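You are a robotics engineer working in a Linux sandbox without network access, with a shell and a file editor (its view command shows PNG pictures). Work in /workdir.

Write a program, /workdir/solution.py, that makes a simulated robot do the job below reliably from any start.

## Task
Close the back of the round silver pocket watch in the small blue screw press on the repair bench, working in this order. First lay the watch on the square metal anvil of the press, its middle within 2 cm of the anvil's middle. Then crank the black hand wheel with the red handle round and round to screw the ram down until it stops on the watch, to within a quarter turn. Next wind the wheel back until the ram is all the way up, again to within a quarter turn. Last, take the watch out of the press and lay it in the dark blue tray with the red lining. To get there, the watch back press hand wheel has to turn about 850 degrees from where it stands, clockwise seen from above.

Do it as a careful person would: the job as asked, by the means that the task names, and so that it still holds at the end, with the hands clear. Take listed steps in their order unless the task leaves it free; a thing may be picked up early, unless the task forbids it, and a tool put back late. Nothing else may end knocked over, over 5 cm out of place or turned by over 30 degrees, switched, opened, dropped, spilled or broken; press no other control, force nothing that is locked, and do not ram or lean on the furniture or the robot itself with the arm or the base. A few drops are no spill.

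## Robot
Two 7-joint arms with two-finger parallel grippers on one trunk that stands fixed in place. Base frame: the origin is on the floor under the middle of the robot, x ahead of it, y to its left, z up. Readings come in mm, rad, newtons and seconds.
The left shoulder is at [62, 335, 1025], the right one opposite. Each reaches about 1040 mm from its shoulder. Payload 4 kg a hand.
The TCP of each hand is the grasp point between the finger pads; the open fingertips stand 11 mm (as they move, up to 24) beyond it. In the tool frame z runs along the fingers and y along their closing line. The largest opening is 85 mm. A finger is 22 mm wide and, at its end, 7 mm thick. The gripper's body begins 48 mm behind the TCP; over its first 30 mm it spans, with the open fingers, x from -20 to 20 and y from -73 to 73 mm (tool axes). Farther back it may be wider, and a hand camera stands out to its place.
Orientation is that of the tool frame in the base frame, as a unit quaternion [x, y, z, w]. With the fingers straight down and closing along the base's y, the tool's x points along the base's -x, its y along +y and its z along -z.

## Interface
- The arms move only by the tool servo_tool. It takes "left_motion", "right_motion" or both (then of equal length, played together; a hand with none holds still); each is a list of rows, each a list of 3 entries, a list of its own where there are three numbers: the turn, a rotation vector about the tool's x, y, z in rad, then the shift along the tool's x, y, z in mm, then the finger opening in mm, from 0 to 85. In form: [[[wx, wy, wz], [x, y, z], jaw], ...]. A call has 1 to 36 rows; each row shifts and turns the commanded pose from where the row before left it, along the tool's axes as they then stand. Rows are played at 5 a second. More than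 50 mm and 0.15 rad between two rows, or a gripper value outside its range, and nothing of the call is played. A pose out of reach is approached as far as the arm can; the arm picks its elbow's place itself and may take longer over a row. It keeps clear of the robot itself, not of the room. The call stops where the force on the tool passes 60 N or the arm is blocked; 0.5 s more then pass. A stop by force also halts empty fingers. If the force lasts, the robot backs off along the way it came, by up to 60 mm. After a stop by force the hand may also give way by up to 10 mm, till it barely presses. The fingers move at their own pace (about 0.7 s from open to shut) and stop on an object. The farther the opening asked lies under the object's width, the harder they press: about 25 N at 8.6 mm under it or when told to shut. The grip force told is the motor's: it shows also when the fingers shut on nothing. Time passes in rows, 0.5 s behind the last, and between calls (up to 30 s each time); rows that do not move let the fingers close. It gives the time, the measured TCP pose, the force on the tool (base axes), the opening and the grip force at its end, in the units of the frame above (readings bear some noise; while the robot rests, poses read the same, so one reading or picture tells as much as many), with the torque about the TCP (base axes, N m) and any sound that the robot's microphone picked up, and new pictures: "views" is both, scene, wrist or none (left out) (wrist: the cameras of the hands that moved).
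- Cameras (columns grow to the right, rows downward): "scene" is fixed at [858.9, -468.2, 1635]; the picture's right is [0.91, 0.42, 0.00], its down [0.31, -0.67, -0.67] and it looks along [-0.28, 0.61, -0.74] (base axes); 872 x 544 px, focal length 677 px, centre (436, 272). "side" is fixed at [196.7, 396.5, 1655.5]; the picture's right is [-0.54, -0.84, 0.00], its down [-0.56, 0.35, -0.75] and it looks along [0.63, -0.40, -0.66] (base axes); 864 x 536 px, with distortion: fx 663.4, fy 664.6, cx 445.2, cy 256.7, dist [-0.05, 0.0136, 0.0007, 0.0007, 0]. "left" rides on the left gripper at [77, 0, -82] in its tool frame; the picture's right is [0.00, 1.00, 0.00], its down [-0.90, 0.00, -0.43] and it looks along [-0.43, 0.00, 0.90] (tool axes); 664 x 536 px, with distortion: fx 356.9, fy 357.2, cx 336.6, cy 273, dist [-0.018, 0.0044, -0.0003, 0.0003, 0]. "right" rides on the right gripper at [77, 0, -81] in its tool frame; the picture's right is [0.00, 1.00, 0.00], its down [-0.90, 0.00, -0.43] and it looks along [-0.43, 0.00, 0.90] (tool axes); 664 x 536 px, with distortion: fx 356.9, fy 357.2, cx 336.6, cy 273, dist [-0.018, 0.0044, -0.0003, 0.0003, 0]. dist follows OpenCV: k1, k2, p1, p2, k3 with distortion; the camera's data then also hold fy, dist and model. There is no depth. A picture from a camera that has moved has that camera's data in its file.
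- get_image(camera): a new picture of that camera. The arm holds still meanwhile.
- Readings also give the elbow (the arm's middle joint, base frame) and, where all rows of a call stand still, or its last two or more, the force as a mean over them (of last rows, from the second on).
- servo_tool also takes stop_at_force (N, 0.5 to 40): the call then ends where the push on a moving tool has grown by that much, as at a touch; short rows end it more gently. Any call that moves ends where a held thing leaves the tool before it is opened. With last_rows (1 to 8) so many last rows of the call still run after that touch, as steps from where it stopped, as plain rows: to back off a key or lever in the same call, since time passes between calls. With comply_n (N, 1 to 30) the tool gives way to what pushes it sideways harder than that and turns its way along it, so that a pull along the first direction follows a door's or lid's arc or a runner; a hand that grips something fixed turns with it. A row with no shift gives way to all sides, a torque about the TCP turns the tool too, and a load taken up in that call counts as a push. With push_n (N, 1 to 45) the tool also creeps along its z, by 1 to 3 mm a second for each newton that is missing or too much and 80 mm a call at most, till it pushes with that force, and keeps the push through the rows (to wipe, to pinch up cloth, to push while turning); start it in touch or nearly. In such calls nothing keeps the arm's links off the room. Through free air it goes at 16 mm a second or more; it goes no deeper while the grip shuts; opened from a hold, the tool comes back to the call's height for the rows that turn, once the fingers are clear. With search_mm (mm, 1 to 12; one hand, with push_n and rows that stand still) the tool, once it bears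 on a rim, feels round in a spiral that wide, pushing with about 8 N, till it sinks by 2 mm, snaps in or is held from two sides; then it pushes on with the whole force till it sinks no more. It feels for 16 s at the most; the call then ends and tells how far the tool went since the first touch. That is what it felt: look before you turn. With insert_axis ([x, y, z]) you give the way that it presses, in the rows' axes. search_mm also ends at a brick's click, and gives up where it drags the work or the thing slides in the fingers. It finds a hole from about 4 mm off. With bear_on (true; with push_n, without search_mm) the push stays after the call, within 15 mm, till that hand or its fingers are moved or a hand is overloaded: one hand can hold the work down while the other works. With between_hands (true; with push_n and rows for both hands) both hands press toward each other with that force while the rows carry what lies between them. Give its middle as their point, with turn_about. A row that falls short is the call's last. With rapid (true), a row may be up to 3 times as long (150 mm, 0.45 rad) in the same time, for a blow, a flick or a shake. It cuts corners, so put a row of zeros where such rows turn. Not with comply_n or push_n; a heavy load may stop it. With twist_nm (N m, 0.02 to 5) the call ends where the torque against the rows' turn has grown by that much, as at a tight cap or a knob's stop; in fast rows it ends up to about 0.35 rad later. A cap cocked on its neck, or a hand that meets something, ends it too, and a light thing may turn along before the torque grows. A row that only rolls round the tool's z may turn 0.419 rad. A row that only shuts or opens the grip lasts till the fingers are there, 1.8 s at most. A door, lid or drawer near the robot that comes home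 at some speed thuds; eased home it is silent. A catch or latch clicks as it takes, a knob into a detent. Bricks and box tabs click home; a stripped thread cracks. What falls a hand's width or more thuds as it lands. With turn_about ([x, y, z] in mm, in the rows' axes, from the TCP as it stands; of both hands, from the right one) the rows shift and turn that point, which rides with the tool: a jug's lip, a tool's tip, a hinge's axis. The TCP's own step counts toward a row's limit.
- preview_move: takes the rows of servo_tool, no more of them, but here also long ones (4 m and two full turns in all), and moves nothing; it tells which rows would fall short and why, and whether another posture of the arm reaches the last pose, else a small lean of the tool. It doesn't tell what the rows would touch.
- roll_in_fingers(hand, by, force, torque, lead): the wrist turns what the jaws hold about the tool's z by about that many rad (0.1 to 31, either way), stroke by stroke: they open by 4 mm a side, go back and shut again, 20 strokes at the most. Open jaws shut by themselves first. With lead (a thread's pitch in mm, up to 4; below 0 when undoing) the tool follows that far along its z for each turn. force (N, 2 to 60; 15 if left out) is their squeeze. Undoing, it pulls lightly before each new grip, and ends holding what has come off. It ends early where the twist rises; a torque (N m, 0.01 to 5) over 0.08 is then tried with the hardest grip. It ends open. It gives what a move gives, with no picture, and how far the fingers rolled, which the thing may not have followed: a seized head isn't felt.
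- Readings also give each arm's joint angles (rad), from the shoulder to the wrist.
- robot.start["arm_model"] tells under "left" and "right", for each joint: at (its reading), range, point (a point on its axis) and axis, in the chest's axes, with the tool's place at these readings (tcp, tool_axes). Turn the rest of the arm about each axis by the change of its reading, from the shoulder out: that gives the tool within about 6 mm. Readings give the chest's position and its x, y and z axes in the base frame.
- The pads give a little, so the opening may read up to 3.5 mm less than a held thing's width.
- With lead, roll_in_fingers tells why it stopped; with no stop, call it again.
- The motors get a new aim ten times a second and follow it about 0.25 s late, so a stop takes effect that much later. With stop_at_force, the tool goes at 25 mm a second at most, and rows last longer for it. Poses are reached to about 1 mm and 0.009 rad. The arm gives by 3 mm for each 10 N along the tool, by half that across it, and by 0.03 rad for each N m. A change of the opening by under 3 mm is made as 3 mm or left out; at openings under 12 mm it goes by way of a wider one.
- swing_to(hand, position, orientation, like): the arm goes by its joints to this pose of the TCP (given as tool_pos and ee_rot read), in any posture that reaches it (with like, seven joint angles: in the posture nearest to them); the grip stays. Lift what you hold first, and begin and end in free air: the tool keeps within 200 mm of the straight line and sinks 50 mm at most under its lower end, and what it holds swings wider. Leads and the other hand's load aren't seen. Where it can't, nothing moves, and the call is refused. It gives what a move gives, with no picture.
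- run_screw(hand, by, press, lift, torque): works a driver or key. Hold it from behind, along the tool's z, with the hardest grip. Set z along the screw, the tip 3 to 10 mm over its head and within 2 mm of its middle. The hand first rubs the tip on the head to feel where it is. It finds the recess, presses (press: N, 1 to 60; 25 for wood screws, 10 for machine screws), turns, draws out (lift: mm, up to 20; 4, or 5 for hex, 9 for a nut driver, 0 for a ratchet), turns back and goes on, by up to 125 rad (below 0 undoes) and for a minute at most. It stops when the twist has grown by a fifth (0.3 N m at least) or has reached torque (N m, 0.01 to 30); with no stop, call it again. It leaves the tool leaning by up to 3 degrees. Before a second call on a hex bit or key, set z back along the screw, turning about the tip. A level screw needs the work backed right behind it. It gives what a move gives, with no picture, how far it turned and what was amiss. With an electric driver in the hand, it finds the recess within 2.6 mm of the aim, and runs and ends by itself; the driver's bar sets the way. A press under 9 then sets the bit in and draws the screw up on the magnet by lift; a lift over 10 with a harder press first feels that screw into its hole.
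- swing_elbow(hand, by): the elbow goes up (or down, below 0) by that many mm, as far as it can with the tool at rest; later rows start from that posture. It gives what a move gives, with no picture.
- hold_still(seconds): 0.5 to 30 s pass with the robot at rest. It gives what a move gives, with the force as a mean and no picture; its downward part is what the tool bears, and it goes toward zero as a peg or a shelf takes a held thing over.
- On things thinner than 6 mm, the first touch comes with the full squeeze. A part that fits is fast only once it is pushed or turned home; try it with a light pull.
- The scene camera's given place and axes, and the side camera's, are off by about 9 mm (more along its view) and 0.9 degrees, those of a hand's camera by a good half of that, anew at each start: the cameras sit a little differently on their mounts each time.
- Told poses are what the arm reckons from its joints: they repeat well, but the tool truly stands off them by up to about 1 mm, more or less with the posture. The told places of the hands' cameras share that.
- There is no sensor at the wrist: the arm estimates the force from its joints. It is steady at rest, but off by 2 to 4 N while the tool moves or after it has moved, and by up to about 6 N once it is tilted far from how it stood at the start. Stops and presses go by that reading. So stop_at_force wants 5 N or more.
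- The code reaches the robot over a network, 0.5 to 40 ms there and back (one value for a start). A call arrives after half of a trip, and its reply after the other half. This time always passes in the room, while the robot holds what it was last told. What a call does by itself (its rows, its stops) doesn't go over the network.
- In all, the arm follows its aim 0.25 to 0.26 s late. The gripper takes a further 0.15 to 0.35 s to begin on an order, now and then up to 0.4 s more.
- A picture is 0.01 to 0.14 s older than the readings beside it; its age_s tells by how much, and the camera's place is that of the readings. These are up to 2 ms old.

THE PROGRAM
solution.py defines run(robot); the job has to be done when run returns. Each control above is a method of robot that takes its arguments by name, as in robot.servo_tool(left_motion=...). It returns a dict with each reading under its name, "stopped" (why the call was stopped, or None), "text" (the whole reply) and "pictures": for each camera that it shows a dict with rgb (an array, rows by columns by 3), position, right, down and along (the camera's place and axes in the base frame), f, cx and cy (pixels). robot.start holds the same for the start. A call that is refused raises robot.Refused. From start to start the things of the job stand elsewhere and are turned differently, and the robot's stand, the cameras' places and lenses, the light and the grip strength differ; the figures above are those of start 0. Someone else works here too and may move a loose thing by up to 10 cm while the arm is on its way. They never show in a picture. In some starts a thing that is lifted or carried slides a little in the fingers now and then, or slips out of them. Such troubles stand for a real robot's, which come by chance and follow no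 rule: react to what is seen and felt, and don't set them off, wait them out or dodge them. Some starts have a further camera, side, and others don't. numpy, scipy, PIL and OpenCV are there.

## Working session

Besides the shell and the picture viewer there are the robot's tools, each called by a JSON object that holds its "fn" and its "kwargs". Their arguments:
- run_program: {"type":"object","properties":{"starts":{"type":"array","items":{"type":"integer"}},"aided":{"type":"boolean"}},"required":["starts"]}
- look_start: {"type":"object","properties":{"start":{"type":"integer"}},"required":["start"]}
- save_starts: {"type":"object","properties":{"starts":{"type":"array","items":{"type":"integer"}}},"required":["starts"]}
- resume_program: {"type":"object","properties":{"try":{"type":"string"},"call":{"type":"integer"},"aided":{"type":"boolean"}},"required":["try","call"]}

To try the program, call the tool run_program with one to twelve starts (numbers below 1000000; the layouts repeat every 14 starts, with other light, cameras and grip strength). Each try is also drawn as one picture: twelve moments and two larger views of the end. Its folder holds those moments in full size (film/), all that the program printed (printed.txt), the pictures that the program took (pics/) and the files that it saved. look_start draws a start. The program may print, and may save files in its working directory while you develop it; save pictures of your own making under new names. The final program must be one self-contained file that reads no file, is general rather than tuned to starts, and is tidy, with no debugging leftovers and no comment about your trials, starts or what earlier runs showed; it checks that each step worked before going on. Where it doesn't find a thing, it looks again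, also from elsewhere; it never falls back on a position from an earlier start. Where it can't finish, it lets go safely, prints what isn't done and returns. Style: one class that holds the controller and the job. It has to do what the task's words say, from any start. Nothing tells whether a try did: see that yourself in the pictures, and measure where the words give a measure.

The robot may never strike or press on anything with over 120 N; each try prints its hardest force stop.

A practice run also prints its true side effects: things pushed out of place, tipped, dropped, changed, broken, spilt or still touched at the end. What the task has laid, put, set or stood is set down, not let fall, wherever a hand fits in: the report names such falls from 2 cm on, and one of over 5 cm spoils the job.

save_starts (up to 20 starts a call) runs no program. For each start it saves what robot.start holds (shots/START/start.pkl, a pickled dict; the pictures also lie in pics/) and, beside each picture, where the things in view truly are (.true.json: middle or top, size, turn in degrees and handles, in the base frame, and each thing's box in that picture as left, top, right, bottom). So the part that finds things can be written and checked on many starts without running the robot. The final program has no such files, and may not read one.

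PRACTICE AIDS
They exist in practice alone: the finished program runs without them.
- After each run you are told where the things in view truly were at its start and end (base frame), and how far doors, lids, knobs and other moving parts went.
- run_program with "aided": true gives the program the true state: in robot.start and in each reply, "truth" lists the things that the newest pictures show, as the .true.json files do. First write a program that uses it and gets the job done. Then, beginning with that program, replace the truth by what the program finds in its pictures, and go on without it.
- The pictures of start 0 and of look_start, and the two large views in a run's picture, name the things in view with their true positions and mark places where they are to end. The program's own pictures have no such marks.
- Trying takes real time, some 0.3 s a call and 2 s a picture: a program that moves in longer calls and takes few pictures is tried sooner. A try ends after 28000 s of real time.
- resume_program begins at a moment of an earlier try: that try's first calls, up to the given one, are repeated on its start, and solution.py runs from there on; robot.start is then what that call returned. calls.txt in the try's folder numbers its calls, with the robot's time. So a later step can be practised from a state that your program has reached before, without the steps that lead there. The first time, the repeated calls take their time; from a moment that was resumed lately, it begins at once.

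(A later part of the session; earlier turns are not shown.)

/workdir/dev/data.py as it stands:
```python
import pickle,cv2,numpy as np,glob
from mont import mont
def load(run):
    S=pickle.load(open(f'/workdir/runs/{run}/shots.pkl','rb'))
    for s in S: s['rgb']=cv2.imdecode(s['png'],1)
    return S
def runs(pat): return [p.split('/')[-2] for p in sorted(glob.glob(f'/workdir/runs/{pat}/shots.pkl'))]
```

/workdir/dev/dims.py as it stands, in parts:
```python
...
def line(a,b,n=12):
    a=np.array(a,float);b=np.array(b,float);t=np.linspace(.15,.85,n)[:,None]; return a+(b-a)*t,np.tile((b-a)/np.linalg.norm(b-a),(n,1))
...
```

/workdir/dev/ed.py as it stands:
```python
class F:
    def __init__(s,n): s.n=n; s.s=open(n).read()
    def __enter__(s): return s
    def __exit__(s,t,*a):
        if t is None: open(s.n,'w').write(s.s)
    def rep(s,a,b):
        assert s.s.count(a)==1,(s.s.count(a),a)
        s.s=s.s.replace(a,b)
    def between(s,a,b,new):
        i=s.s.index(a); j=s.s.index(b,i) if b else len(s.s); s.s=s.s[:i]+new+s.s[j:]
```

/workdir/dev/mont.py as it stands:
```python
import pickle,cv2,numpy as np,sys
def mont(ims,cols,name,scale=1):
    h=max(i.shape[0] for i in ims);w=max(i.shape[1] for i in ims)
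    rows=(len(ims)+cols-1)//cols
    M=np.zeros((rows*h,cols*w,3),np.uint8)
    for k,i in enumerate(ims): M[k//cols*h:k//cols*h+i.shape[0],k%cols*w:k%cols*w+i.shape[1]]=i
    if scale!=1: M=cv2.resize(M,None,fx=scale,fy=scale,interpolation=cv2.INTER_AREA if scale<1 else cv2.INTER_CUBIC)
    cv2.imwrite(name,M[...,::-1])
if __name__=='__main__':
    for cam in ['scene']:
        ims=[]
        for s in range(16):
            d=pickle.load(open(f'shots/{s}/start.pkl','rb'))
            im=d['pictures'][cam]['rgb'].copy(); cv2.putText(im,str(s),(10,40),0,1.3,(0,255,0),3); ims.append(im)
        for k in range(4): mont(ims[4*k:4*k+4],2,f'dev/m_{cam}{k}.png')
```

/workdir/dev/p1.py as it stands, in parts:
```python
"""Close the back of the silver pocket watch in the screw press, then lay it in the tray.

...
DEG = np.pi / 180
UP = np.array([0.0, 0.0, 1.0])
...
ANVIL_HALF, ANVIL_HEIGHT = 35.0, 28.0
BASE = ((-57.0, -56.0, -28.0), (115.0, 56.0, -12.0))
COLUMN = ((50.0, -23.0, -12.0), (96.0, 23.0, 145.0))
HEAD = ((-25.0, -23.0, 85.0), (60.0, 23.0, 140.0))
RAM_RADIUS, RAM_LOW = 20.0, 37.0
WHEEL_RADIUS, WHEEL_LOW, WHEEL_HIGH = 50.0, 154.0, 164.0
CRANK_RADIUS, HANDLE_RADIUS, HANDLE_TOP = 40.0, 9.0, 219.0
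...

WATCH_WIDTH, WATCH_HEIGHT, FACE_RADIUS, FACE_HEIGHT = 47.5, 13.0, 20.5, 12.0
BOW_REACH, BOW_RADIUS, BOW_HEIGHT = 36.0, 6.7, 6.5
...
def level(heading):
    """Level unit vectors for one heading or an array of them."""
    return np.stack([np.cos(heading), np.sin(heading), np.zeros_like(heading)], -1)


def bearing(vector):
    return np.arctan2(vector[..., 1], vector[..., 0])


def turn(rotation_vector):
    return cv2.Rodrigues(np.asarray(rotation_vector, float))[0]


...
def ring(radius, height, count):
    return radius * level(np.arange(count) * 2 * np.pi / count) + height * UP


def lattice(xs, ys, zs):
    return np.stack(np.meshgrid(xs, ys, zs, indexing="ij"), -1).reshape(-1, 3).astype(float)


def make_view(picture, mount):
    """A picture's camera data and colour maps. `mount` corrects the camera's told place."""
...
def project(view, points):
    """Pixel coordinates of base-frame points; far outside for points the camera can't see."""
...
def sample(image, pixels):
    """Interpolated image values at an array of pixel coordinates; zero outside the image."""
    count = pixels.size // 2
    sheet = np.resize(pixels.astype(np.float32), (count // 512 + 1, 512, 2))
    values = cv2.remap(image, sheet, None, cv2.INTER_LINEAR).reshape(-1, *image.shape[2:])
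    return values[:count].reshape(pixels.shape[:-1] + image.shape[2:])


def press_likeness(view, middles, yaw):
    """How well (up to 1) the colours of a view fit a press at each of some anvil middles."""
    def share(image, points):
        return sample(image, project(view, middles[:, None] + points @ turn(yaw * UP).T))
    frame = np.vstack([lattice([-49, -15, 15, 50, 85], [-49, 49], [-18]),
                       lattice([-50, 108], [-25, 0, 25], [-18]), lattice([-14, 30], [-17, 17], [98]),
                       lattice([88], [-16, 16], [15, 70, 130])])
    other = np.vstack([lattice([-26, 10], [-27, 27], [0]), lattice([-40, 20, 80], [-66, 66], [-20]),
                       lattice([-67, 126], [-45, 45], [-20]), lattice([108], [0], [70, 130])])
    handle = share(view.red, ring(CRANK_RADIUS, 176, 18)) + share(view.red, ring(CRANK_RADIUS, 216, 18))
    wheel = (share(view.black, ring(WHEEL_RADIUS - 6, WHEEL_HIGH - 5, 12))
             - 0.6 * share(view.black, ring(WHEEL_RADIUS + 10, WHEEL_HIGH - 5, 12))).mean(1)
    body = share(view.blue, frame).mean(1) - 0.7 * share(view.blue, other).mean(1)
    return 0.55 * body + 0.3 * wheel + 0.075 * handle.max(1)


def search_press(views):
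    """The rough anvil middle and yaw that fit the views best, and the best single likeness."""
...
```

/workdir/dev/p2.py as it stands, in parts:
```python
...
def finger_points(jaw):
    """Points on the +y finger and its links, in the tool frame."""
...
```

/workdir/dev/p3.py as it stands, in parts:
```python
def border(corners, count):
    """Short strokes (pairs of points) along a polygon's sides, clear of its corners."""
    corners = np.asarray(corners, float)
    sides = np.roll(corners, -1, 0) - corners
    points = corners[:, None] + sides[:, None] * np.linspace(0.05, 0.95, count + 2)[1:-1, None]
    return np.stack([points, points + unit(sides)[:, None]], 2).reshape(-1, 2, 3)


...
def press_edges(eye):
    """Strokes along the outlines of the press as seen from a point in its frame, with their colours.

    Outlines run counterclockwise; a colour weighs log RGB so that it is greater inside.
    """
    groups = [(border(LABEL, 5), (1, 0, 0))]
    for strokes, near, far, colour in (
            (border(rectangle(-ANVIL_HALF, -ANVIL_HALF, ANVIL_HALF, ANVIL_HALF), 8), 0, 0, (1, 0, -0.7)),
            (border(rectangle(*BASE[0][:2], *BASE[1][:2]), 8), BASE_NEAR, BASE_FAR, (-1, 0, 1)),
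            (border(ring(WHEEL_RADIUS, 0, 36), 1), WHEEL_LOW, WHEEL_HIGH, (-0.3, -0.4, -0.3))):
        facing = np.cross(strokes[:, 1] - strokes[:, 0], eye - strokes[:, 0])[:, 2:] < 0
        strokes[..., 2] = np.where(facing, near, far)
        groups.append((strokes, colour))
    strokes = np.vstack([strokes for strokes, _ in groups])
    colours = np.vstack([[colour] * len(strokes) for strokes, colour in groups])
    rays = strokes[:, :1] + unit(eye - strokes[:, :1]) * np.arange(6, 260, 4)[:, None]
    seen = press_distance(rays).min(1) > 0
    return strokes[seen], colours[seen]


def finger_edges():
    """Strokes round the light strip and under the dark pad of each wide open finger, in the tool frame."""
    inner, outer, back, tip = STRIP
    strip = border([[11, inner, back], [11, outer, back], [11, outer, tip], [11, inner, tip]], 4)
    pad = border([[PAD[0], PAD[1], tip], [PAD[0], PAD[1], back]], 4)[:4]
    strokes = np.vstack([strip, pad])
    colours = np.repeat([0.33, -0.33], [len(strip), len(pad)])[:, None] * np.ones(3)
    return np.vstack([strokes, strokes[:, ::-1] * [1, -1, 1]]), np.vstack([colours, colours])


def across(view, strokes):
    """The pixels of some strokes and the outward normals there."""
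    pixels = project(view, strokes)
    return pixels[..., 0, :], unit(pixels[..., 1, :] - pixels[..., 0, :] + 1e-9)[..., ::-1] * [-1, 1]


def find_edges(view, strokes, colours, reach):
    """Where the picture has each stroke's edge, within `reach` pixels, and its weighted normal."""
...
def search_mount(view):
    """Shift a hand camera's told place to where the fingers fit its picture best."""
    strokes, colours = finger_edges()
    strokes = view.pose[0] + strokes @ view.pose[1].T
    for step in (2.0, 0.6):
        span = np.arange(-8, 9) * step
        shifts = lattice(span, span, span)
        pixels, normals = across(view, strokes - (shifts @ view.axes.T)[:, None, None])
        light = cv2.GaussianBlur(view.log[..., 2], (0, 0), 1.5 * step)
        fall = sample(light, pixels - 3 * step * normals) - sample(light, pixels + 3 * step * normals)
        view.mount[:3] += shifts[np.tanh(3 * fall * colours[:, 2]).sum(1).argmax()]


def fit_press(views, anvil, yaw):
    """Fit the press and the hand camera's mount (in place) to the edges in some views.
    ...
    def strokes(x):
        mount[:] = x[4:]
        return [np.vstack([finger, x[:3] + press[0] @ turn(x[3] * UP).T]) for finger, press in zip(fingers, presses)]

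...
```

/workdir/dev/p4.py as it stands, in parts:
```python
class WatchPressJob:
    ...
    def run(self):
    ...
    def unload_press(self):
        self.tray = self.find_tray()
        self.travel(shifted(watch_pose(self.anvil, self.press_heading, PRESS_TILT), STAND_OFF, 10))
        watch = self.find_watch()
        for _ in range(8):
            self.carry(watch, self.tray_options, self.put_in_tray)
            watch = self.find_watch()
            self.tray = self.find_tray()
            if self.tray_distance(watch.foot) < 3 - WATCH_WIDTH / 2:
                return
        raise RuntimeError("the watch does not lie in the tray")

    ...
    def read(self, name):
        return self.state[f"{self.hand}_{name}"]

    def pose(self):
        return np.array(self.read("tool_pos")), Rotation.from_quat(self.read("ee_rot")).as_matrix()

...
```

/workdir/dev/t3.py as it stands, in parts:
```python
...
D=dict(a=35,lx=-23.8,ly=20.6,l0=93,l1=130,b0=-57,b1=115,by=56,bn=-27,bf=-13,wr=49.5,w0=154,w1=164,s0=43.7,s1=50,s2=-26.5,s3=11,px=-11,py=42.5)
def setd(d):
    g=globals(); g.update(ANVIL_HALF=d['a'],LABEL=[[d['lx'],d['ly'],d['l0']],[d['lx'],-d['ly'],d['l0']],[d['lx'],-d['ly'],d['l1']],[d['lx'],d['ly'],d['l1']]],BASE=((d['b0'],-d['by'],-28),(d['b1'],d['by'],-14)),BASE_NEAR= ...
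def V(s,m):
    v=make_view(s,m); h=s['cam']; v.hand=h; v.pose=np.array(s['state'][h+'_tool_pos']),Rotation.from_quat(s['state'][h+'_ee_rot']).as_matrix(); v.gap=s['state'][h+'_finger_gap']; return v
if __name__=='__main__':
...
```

View /workdir/dev/a.png

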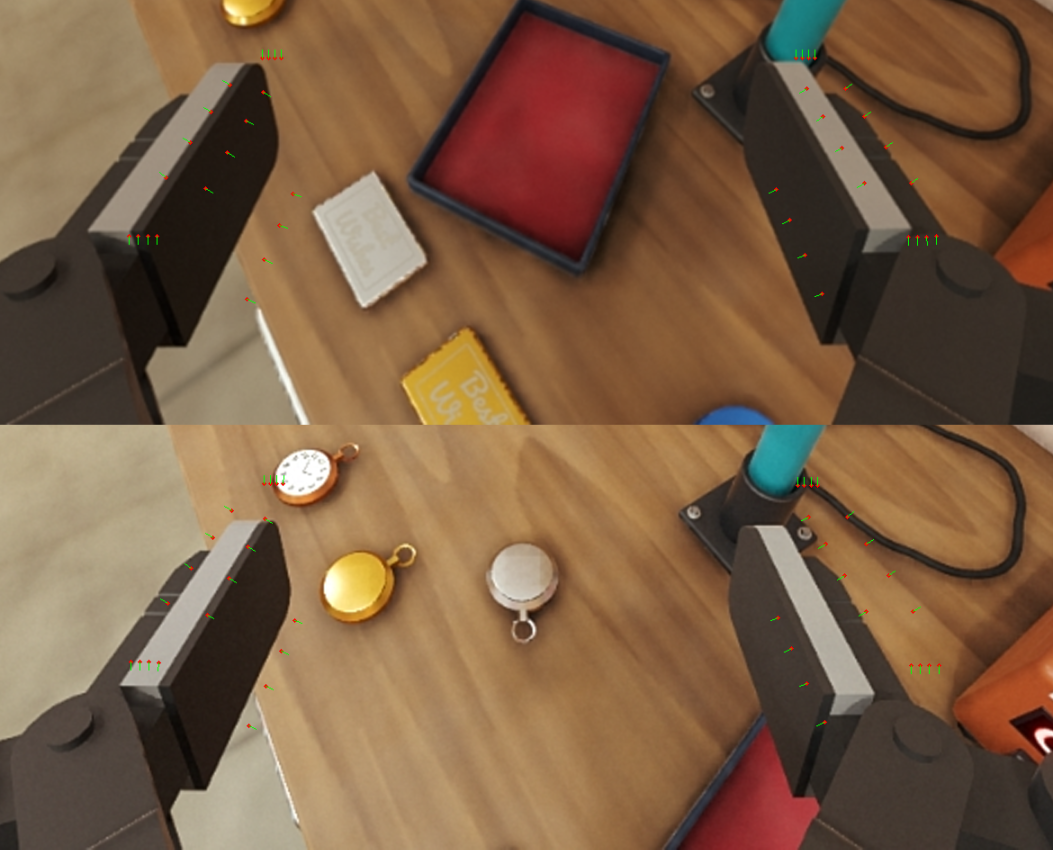

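```bash
cd /workdir/dev && cat > t5.py <<'E'
import t3; from t3 import *
D.update(a=34,s0=44,s1=51.3,s3=9,s2=-26); setd(D); R=[]
for r in runs('009*')+runs('008*'):
    S=load(r); m=np.zeros(6); idx=[1,2,3,4] if '009' in r else [0,1,2,3]; vs=[V(S[i],m) for i in idx]; A,y=S[2]['anvil'],S[2]['yaw']
    search_mount(vs[0]); m0=m.copy(); a0,y0,l=search_press(vs); a,yy,q=fit_press(vs,a0,y0)
    print(r,m0[:3],a0-A,round((y0-y)/DEG,1),round(float(l),2),'->',a-A,round((yy-y)/DEG,1),m*[1,1,1,57,57,57],round(q,2))
    for v in vs: v.log=v.blue=v.red=v.black=None
    R.append((vs,A,np.r_[a,yy,m]))
K=list(D); 
def stro(v,x,A):
    v.mount[:]=x[4:]; 
    return np.vstack([v.pose[0]+finger_edges()[0]@v.pose[1].T,x[:3]+press_edges(v.e)[0]@turn(x[3]*UP).T])
real=t3.press_distance
for it,reach in enumerate((6,5,4,3,2.5,2.5,2.5,2.5)):
    rows=[];res=[]; n=len(K)+10*len(R)
    for j,(vs,A,x) in enumerate(R):
        for v in vs:
            setd(D); v.e=(v.eye-x[:3])@turn(x[3]*UP)
            keep=[]
            def fake(p): keep.append(real(p).min(1)>0) if not keep else 0; return np.ones(p.shape[:2])
            t3.press_distance=fake
            s=stro(v,x,A); c=np.vstack([finger_edges()[1],press_edges(v.e)[1]]); f,nr=find_edges(v,s,c,reach); nr=nr*np.r_[np.ones(40)*.5,keep[0]][:,None]
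            e=lambda x: ((project(v,stro(v,x,A)[:,0])-f)*nr).sum(1)
            e0=e(x); J=np.zeros((len(e0),n))
            for i in range(10): d=np.zeros(10); d[i]=1e-4; J[:,len(K)+10*j+i]=(e(x+d)-e0)/1e-4
            for i,k in enumerate(K): setd({**D,k:D[k]+1e-4}); J[:,i]=(e(x)-e0)/1e-4
            w=1/np.sqrt(1+(e0/(reach/4))**2); rows.append(J*w[:,None]); res.append(e0*w)
        J=np.zeros((3,n)); J[:,len(K)+10*j:len(K)+10*j+3]=np.eye(3)*2; rows.append(J); res.append((x[:3]-A)*2)
    J=np.vstack(rows); e=np.concatenate(res); d=-np.linalg.solve(J.T@J+np.diag(np.r_[np.ones(len(K))*.5,np.ones(n-len(K))*1e-3]),J.T@e)
    for i,k in enumerate(K): D[k]+=d[i]
    for j,(vs,A,x) in enumerate(R): x+=d[len(K)+10*j:][:10]
print(np.median(abs(e[e!=0])),{k:round(float(D[k]),1) for k in K})
for vs,A,x in R: print(x[:3]-A,x[4:]*[1,1,1,57,57,57])
pickle.dump(D,open('D.pkl','wb'))
E
OMP_NUM_THREADS=1 python t5.py
```

```text
009_start11 [4.6 1.2 2. ] [ 5.  6. -3.] -1.0 0.78 -> [-0.14  1.19 -0.8 ] 0.7 [4.19 1.26 1.95 0.11 0.28 0.07] 0.67
009_start13 [ 6.6 -6.8 -6.8] [ 9. -1.  0.] -1.0 0.78 -> [-0.01  1.54 -0.13] 0.5 [ 6.18 -6.12 -4.79  0.02 -0.46 -0.27] 0.67
009_start15 [  1.4   3.8 -10.8] [ 10.   3. -11.] -1.0 0.77 -> [ 0.45  0.4  -0.89] 0.2 [  1.89   2.87 -10.72  -0.42  -0.23  -0.25] 0.81
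009_start2 [ 2.  -0.8  8. ] [ 7. -2. -7.] 2.0 0.74 -> [ 1.48  1.17 -0.45] -0.3 [ 2.38  0.53  9.55  0.51  0.29 -0.14] 0.74
009_start3 [ 6.8 -4.  -0.2] [ 5.  7. -1.] 1.0 0.79 -> [-0.16  0.68 -0.57] 0.9 [ 6.2  -3.91 -0.91 -0.1   0.58  0.29] 0.65
009_start5 [ 0.  -2.8 -4.2] [ 1. -2. -5.] 1.0 0.74 -> [-0.05 -1.71 -1.63] 0.3 [-0.33 -1.66 -4.37  0.46  0.26  0.07] 0.74
009_start9 [ 8.6 -0.8  1.8] [  2.   0. -10.] -1.0 0.79 -> [ 0.29  1.21 -1.71] 0.9 [ 6.72  0.28  0.37  0.64  0.68 -0.23] 0.67
008_start1 [-4.  -3.4  3.2] [ 3. -1. -5.] -1.0 0.8 -> [-1.09 -0.78 -1.14] -0.0 [-4.04 -3.28  3.11 -0.04  0.1  -0.09] 0.86
008_start12 [ 0.6 -2.2 -1.4] [ 1. -5. -5.] 0.0 0.83 -> [ 0.55 -0.   -1.72] -0.3 [-0.19 -2.95 -1.23 -0.39  0.11 -0.46] 0.82
008_start4 [1.4 3.2 9.8] [ 6. -3. -6.] 0.0 0.75 -> [-0.64 -0.34  0.47] -0.2 [ 1.34  4.26  8.91  0.44 -0.12 -0.31] 0.74
008_start58 [0.8 1.2 1.2] [ 6. -1. -4.] 2.0 0.8 -> [0.58 0.9  0.85] -0.1 [ 1.5   1.85  0.92  0.33 -0.02  0.4 ] 0.76
008_start8 [-6.6 -2.2 -2.2] [ 6.  2. -4.] -2.0 0.78 -> [ 0.27  0.23 -0.19] 0.5 [-6.04 -1.13 -2.56  0.41 -0.02  0.3 ] 0.76
0.1864894912214552 {'a': 35.0, 'lx': -24.4, 'ly': 20.0, 'l0': 92.9, 'l1': 127.5, 'b0': -51.7, 'b1': 119.5, 'by': 56.5, 'bn': -23.1, 'bf': -13.1, 'wr': 49.5, 'w0': 155.0, 'w1': 164.7, 's0': 45.3, 's1': 50.5, 's2': -25.7, 's3': 9.5, 'px': -11.6, 'py': 43.8}
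[ 0.02 -0.17 -0.07] [4.28 0.26 0.17 0.07 0.36 0.16]
[ 0.11 -0.02  0.25] [ 6.3  -7.54 -6.81 -0.12 -0.36 -0.11]
[-0.3   0.07 -0.29] [  2.02   1.39 -13.11  -0.67  -0.24  -0.24]
[ 0.83  0.4  -0.03] [ 2.47 -0.73  7.77  0.31  0.3  -0.1 ]
[ 0.06 -0.37  0.41] [ 6.43 -5.   -2.96 -0.11  0.6   0.41]
[-0.02 -0.63 -0.88] [-0.27 -3.24 -6.6   0.22  0.17 -0.05]
[ 0.16  0.04 -0.86] [ 6.94 -0.78 -1.75  0.58  0.71 -0.14]
[-0.7  -0.64 -0.54] [-4.12 -4.78  1.16 -0.19  0.09 -0.08]
[ 0.43 -0.09 -0.81] [-0.08 -4.31 -3.21 -0.49  0.08 -0.42]
[-0.36 -0.38  0.39] [ 1.48  2.93  6.98  0.21 -0.15 -0.31]
[0.79 0.54 0.41] [ 1.49  0.32 -1.09  0.03  0.03  0.4 ]
[ 0.52 -0.27  0.57] [-6.52 -2.28 -4.58  0.36  0.08  0.24]
```

```bash
cd /workdir/dev && python - <<'E'
from ed import F
with F('p1.py') as f:
    f.rep("BASE = ((-57.0, -56.0, -28.0), (115.0, 56.0, -12.0))","BASE = ((-51.7, -56.5, -28.0), (119.5, 56.5, -13.0))")
    f.rep("HEAD = ((-25.0, -23.0, 85.0), (60.0, 23.0, 140.0))","HEAD = ((-24.0, -23.0, 85.0), (60.0, 23.0, 140.0))\nLABEL = ((-24.4, 20.0, 93.0), (-24.4, -20.0, 93.0), (-24.4, -20.0, 127.5), (-24.4, 20.0, 127.5))")
    f.rep("50.0, 154.0, 164.0","49.5, 155.0, 164.7")
    f.rep("[-49, -15, 15, 50, 85]","[-44, -10, 20, 55, 90]"); f.rep("[-50, 108]","[-45, 113]"); f.rep("[-67, 126]","[-62, 131]")
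with F('p3.py') as f:
    f.rep("BASE_NEAR, BASE_FAR","-23, -13")
    f.rep("    inner, outer, back, tip = STRIP\n","    inner, outer, back, tip = 45.3, 50.5, -25.7, 9.5\n")
    f.rep("[[PAD[0], PAD[1], tip], [PAD[0], PAD[1], back]]","[[-11.6, 43.8, tip], [-11.6, 43.8, back]]")
    f.rep("shifts = lattice(span, span, span)","shifts = lattice(span, span, 1.5 * span)")
E
cat > ds.py <<'E'
import sys,time,pickle,os
exec(open('/workdir/dev/p1.py').read()+open('/workdir/dev/p2.py').read()+open('/workdir/dev/p3.py').read())
from data import *
np.set_printoptions(precision=2,suppress=True,linewidth=200)
def V(s,m):
    v=make_view(s,m); h=s['cam']; v.hand=h; v.pose=np.array(s['state'][h+'_tool_pos']),Rotation.from_quat(s['state'][h+'_ee_rot']).as_matrix(); v.gap=s['state'][h+'_finger_gap']; return v
def calib(r,S):
    f=f'/workdir/runs/{r}/calib.pkl'
    if not os.path.exists(f):
        m=np.zeros(6); idx=[1,2,3,4] if '009' in r else [0,1,2,3]; vs=[V(S[i],m) for i in idx]
        search_mount(vs[0]); a0,y0,l=search_press(vs); a,yy,q=fit_press(vs,a0,y0); print(r,a0-S[2]['anvil'],a-S[2]['anvil'],round(float(l),2),round(q,2)); pickle.dump((m,a,yy),open(f,'wb'))
    return pickle.load(open(f,'rb'))
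def patch(v,rgb,c,half=45,k=1.3):
    h=bearing(c-v.eye); u=np.arange(-half,half,1/k); P=c+u[None,:,None]*level(h-np.pi/2)-u[:,None,None]*level(h)
    return sample(rgb,project(v,P))
E
cat > t6.py <<'E'
from ds import *
ims=[]
for r in runs('009*')+runs('008*')[1:4]:
    S=load(r); m,a,y=calib(r,S); row=[]
    for i,s in enumerate(S):
        if s['cam']=='scene' or 'crank' in s['tag'] or 'find_tray' in s['tag'] or i in (0,5): continue
        t=s['truth'][0]
        if t['name']=='pocket watch': row.append(patch(V(s,m),s['rgb'],np.array(t['centre'])+5.5*UP))
    ims+=(row+[row[0]*0]*14)[:13]
mont(ims,13,'a.png')
E
OMP_NUM_THREADS=1 python t6.py
```

```text
009_start11 [ 2.  3. -1.] [-0.18 -0.19  0.11] 0.76 0.86
009_start13 [0. 2. 5.] [0.02 0.09 0.59] 0.81 0.84
009_start15 [ 1.  0. -5.] [-0.51 -0.1  -0.26] 0.78 0.96
009_start2 [ 1.  4. -7.] [ 1.29  0.52 -0.01] 0.71 0.88
009_start3 [ 5.  4. -1.] [-0.12 -0.55  0.69] 0.8 0.82
009_start5 [-5.  1. -2.] [-0.11 -1.28 -1.29] 0.72 0.97
009_start9 [-4.  6.  2.] [ 0.59 -0.14 -1.64] 0.81 0.85
008_start12 [-2. -2.  4.] [ 0.47 -0.11 -0.96] 0.84 0.92
008_start4 [ 0. -3. -3.] [-0.47 -0.33  0.55] 0.74 0.92
008_start58 [ 0. -1. -1.] [1.08 0.69 0.61] 0.81 0.88
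```

View /workdir/dev/a.png

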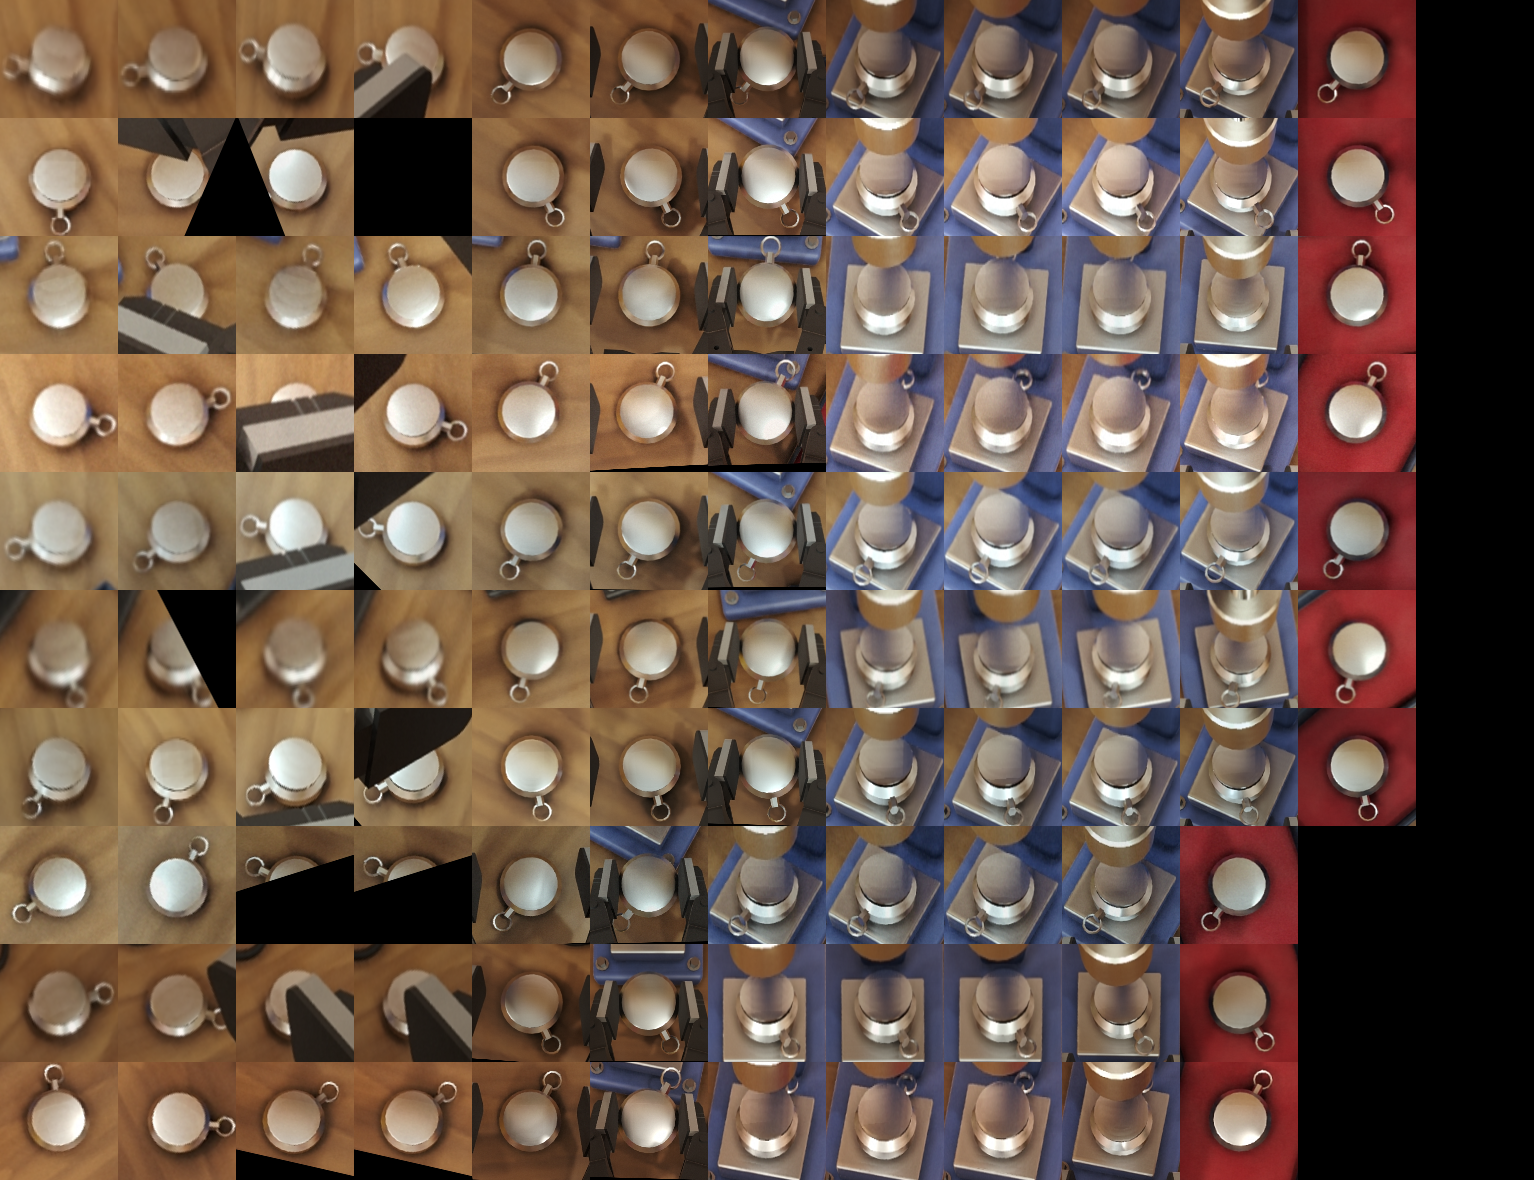

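```bash
cd /workdir/dev && cat >> p3.py <<'E'


def cover(view, bodies, margin):
    """A picture-sized mask: 0 where some convex bodies (sets of points) are, 1 elsewhere."""
    free = np.ones(view.rgb.shape[:2], np.float32)
    for body in bodies:
        hull = cv2.convexHull(project(view, body).astype(np.int32))
        cv2.fillConvexPoly(free, hull, 0)
        cv2.polylines(free, [hull], True, 0, 2 * margin)
    return free


def hand_view(picture, mount, pose, gap):
    """A hand camera's view, with what the fingers leave free and the way its edges run."""
    view = make_view(picture, mount)
    finger = finger_points(gap)
    parts = [part * [1, side, 1] for part in (finger[:16], finger[12:20], finger[16:]) for side in (1, -1)]
    view.pose, view.free = pose, cover(view, [pose[0] + part @ pose[1].T for part in parts], 5)
    gy, gx = np.gradient(view.log, axis=(0, 1))
    weight = view.free / ((gx * gx + gy * gy).sum(2) + 0.04 ** 2)
    view.grain = np.dstack([(gx * gx - gy * gy).sum(2), (2 * gx * gy).sum(2)]) * weight[..., None]
    return view


def alignment(view, strokes):
    """How well (up to 1) edges in the picture run along sets of strokes."""
    pixels, normals = across(view, strokes)
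    (x, y), grain = np.moveaxis(normals, -1, 0), sample(view.grain, pixels)
    return (grain[..., 0] * (x * x - y * y) + grain[..., 1] * 2 * x * y).mean(-1)


def spots_in_view(view, height):
    """Points at a height, about two pixels apart all over the picture."""
    rows, columns = view.free.shape
    rays = lattice(*[(np.arange(0, size, 2) - centre) / focal
                     for size, centre, focal in zip((columns, rows), view.centre, view.focal)], [1]) @ view.axes.T
    rays = rays[rays[:, 2] < -0.3]
    return view.eye + rays * (height - view.eye[2]) / rays[:, 2:]


def tint(view, points):
    """Log ratios of red to green and of green to blue."""
    return -np.diff(sample(view.log, project(view, points)))


def roundness(view, feet):
    """How well the picture shows the two circles of a watch that rests on each of some points."""
    face, belt = (alignment(view, feet[:, None, None] + border(ring(radius, height, 24), 1))
                  for radius, height in ((FACE_RADIUS, FACE_HEIGHT), (WATCH_WIDTH / 2, BOW_HEIGHT)))
    return 0.7 * face + 0.3 * belt
E
python - <<'E'
from ed import F
with F('ds.py') as f:
    f.between("def V(s,m)","def calib","""def V(s,m):
    h=s['cam']; v=hand_view(s,m,(np.array(s['state'][h+'_tool_pos']),Rotation.from_quat(s['state'][h+'_ee_rot']).as_matrix()),s['state'][h+'_finger_gap']); v.hand=h; return v
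""")
E
cat > t7.py <<'E'
from ds import *
Rs=np.arange(18,26.1,.5); Zs=np.arange(2,16.1,1); acc={'bench':[],'anvil':[]}; B=[]
for r in runs('009*')+runs('008*')[1:]:
    S=load(r); m,a,y=calib(r,S); v=V(S[2],m); g=np.median(tint(v,v.pose[0]+lattice([11],[-48,48],np.arange(-20,5,3))@v.pose[1].T),0)
    wood=np.median(tint(v,a+lattice(np.arange(-170,-60,8),np.arange(-60,160,8),[-28])@turn(y*UP).T),0); W=[];O=[]
    for i,s in enumerate(S):
        if s['cam']=='scene' or 'crank' in s['tag'] or 'find_tray' in s['tag'] or 'slide' in s['tag'] or i in (0,5): continue
        v=V(s,m)
        for k,t in enumerate(s['truth']):
            if t['name']!='pocket watch': continue
            c=np.r_[t['centre'][:2],t['foot_top_z'][0]]
            if sample(v.free,project(v,c+ring(22,12,12))).mean()<.9: continue
            P=c+lattice(np.arange(-2,2.1,.33),np.arange(-2,2.1,.33),[0]); c2=P[roundness(v,P).argmax()]
            inner=c2+np.vstack([ring(q,12,24) for q in (7,12,16)]); L=sample(v.log,project(v,c2+ring(15,12,72)))[:,1]
            f=np.r_[tint(v,inner).mean(0)-g,np.median(tint(v,c2+ring(22.2,10,36)),0)-g,np.abs(L-(np.roll(L,3)+np.roll(L,-3))/2).mean(),roundness(v,c2[None])]
            silver=np.linalg.norm(c[:2]-np.array(S[0]['truth'][0]['centre'][:2]))<5 and S[0]['truth'][0]['name']=='pocket watch' and k==0 or k==0
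            (W if silver else O).append(f)
            if k==0: acc['anvil' if c[2]>a[2]-5 else 'bench'].append([[alignment(v,c+border(ring(q,z,24),1)) for q in Rs] for z in Zs])
    W=np.array(W);O=np.array(O).reshape(-1,6); C=O[O[:,1]<.3]; G=O[O[:,1]>=.3]
    print(r[4:],'g',g,'wood',wood-g,'silver',W.min(0)[[0,1,5]],W.max(0)[:5],'cop',C.min(0)[2:5] if len(C) else '','gold',G.min(0)[1].round(2) if len(G) else '')
for k in acc:
    M=np.mean(acc[k],0); print(k,Rs[2:]); print((M[:,2:]*100).astype(int))
E
OMP_NUM_THREADS=1 python t7.py
```

```text
start11 g [0.08 0.11] wood [0.27 0.37] silver [ 0.02 -0.04  0.25] [0.15 0.1  0.29 0.26 0.04] cop [0.31 0.28 0.09] gold 1.01
start13 g [0.03 0.07] wood [0.22 0.35] silver [0.03 0.03 0.3 ] [0.16 0.08 0.33 0.35 0.07] cop [0.39 0.37 0.07] gold 0.66
start15 g [0.04 0.09] wood [0.19 0.34] silver [-0.01 -0.05  0.13] [0.11 0.06 0.3  0.21 0.04] cop [0.5  0.5  0.13] gold 0.79
start2 g [0.06 0.07] wood [0.23 0.37] silver [-0.01 -0.    0.21] [0.11 0.05 0.28 0.27 0.05] cop [0.35 0.39 0.08] gold 0.8
start3 g [-0.02  0.03] wood [0.2  0.32] silver [ 0.03 -0.02  0.19] [0.1  0.06 0.3  0.3  0.07] cop [0.32 0.3  0.06] gold 0.48
start5 g [0.05 0.13] wood [0.17 0.29] silver [-0.01 -0.11  0.57] [0.12 0.08 0.26 0.2  0.04] cop [0.4  0.3  0.09] gold 0.67
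start9 g [-0.01  0.07] wood [0.25 0.37] silver [ 0.04 -0.01  0.39] [0.15 0.08 0.37 0.33 0.04] cop [0.3  0.31 0.08] gold 0.97
start12 g [0.   0.06] wood [0.17 0.27] silver [-0.05 -0.04  0.44] [0.11 0.03 0.27 0.32 0.04] cop  gold 
start4 g [0.13 0.19] wood [0.22 0.27] silver [ 0.01 -0.13  0.1 ] [0.09 0.05 0.21 0.14 0.08] cop [0.61 0.54 0.13] gold 
start58 g [0.17 0.2 ] wood [0.22 0.22] silver [-0.09 -0.1   0.09] [ 0.07 -0.01  0.23  0.16  0.07] cop  gold 
008_start8 [-6.  2.  5.] [ 0.6  -0.32  0.92] 0.79 0.88
start8 g [0.06 0.08] wood [0.18 0.31] silver [-0.06 -0.04  0.32] [0.12 0.06 0.28 0.29 0.04] cop [0.36 0.56 0.19] gold 
bench [19.  19.5 20.  20.5 21.  21.5 22.  22.5 23.  23.5 24.  24.5 25.  25.5 26. ]
[[32 36 39 41 42 44 47 51 57 60 59 57 55 53 52]
 [31 36 40 41 43 46 49 54 59 62 61 59 55 53 52]
 [31 36 40 42 44 48 52 56 62 65 64 61 57 54 52]
 [30 36 40 43 45 49 54 58 63 67 66 63 58 55 51]
 [30 36 40 43 46 50 55 59 64 68 69 65 60 55 50]
 [30 36 41 44 47 51 56 60 64 68 69 67 63 56 49]
 [31 37 42 45 48 52 56 60 64 68 70 68 64 55 49]
 [33 40 44 47 49 51 55 59 63 67 70 69 63 55 48]
 [36 43 48 50 50 50 53 56 61 66 70 68 61 53 48]
 [39 48 54 54 52 50 50 52 57 65 69 66 59 52 48]
 [43 53 59 59 55 50 48 48 53 62 66 63 56 50 47]
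 [46 58 65 65 59 51 45 44 50 57 62 59 53 49 47]
 [50 62 69 69 62 52 44 43 46 52 56 55 51 47 46]
 [53 66 73 71 63 52 44 42 43 48 51 51 48 45 45]
 [55 69 75 72 62 51 44 41 41 45 48 47 45 44 44]]
anvil [19.  19.5 20.  20.5 21.  21.5 22.  22.5 23.  23.5 24.  24.5 25.  25.5 26. ]
[[11 12 14 16 17 18 19 19 21 23 24 25 26 26 25]
 [ 5  7  9 13 16 18 20 22 23 24 24 25 26 28 29]
 [ 3  4  6  8 12 15 19 23 26 26 25 23 24 28 31]
 [ 7  8  8  7  8 10 13 18 23 27 28 27 26 27 31]
 [ 6  9 11 10  9  8  9 12 17 23 28 30 31 30 30]
 [ 0  4  8 10 11 12 12 12 14 19 24 30 34 35 35]
 [-4 -2  1  6 10 14 16 18 18 18 20 25 31 37 39]
 [-4 -4 -2  0  5 11 17 22 25 26 25 25 28 33 38]
 [ 0 -1 -3 -3  0  3 10 18 27 34 35 33 31 30 33]
 [ 4  1  0 -1 -1  0  2 10 21 33 42 43 39 33 32]
 [16 10  6  2  1  1  3  8 15 26 37 44 43 39 35]
 [31 25 18 10  7  7  8 10 12 19 26 33 37 38 36]
 [38 38 35 29 20 14 11 11 12 14 17 21 25 29 31]
 [39 45 48 47 38 26 17 12 11 11 12 14 17 21 25]
 [40 46 50 51 46 36 26 17 13 11 11 12 13 15 17]]
```

```bash
cd /workdir/dev && python - <<'E'
from ed import F
with F('p1.py') as f:
    f.rep("WATCH_WIDTH, WATCH_HEIGHT, FACE_RADIUS, FACE_HEIGHT = 47.5, 13.0, 20.5, 12.0","WATCH_WIDTH, FACE_RADIUS, FACE_HEIGHT, BELT_RADIUS, BELT_HEIGHT = 47.5, 20.4, 15.7, 24.2, 11.5")
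with F('p3.py') as f: f.rep("(WATCH_WIDTH / 2, BOW_HEIGHT)","(BELT_RADIUS, BELT_HEIGHT)")
E
cat > t7.py <<'E'
from ds import *
import matplotlib; matplotlib.use('Agg')
E
python t7.py 2>&1 | tail -1
cat > t7.py <<'E'
from ds import *
Rs=np.arange(19.5,21.6,.5); Zs=np.arange(14,20.1,1); acc={'bench':[],'anvil':[]}; B=[]; im=np.full((400,1200,3),255,np.uint8)
G=[(d,q,z) for d in np.arange(33,40,.5) for q in np.arange(4,9.1,.5) for z in range(4,14)]
for r in runs('009*')+runs('008*')[1:]:
    S=load(r); m,a,y=calib(r,S); v=V(S[2],m); g=np.median(tint(v,v.pose[0]+lattice([11],[-48,48],np.arange(-20,5,3))@v.pose[1].T),0)
    wood=np.median(tint(v,a+lattice(np.arange(-170,-60,8),np.arange(-60,160,8),[-28])@turn(y*UP).T),0)
    for i,s in enumerate(S):
        if s['cam']=='scene' or 'crank' in s['tag'] or 'find_tray' in s['tag'] or 'slide' in s['tag'] or i in (0,5): continue
        v=V(s,m)
        for k,t in enumerate(s['truth']):
            if t['name']!='pocket watch': continue
            c=np.r_[t['centre'][:2],t['foot_top_z'][0]]; on=c[2]>a[2]-5
            if sample(v.free,project(v,c+ring(24,12,12))).mean()<.9: continue
            P=c+lattice(np.arange(-2,2.1,.33),np.arange(-2,2.1,.33),[0]); c2=P[roundness(v,P).argmax()]
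            inner=tint(v,c2+np.vstack([ring(q,16,24) for q in (7,12,16)])).mean(0)-g
            if inner[1]>.3: continue
            L=sample(v.log,project(v,c2+ring(14.5,16,72)))[:,1]; tex=np.median(np.abs(L-(np.roll(L,3)+np.roll(L,-3))/2))
            rim=np.percentile(tint(v,c2+ring(22.8,13,36))[:,0],60)-wood[0]
            l=lambda q: sample(v.log,project(v,c2+ring(q,16,72)))[:,1]
            dip=np.mean((l(9.5)+l(18))/2-l(14.5)); ro=roundness(v,c2[None])[0]
            col=((0,160,0) if on else (255,0,255) if c[2]>a[2]-25.5 else (255,0,0)) if k==0 else (0,0,255)
            cv2.circle(im,(int(100+rim*400),int(380-tex*1800)),2,col,-1); cv2.circle(im,(int(600+dip*1000),int(380-tex*1800)),2,col,-1); cv2.circle(im,(int(880+ro*300),int(200-inner.sum()*600)),2,col,-1)
            if k==0:
                acc['anvil' if on else 'bench'].append([[alignment(v,c+border(ring(q,z,24),1)) for q in Rs] for z in Zs])
                if i in(3,4,6,7) and not on: B.append(alignment(v,np.array([c2+d*level((t['yaw']+90)*DEG)+border(ring(q,z,16),1) for d,q,z in G])))
for k in acc: print(k,(np.mean(acc[k],0)*100).astype(int).tolist())
B=np.mean(B,0)
for q in np.arange(4,9.1,.5): j=max((j for j in range(len(G)) if G[j][1]==q),key=lambda j:B[j]); print(np.array(G[j]),round(B[j],2),end='; ')
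for t in np.arange(0,.21,.02): cv2.line(im,(0,int(380-t*1800)),(860,int(380-t*1800)),(220,220,220))
for x in list(range(20,420,40))+[600,880,940,1000,1060]: cv2.line(im,(x,0),(x,400),(220,220,220) if x not in(100,600,880) else (0,0,0))
cv2.imwrite('a.png',im)
E
OMP_NUM_THREADS=1 python t7.py
```

```text
ModuleNotFoundError: No module named 'matplotlib'
bench [[62, 69, 69, 62, 52], [66, 73, 71, 63, 52], [69, 75, 72, 62, 51], [71, 76, 71, 60, 49], [71, 75, 69, 58, 47], [69, 72, 66, 55, 45], [66, 68, 63, 52, 44]]
anvil [[38, 35, 29, 20, 14], [45, 48, 47, 38, 26], [46, 50, 51, 46, 36], [44, 47, 46, 43, 39], [38, 39, 39, 37, 34], [28, 30, 31, 30, 30], [21, 22, 23, 23, 24]]
[38.5  4.   6. ] 0.32; [37.   4.5  9. ] 0.42; [36.5  5.   9. ] 0.58; [36.5  5.5  8. ] 0.7; [36.5  6.   7. ] 0.7; [37.5  6.5  9. ] 0.65; [37.5  7.   8. ] 0.62; [36.   7.5 11. ] 0.63; [36.5  8.   7. ] 0.68; [36.5  8.5  7. ] 0.57; [37.5  9.   6. ] 0.4; 
```

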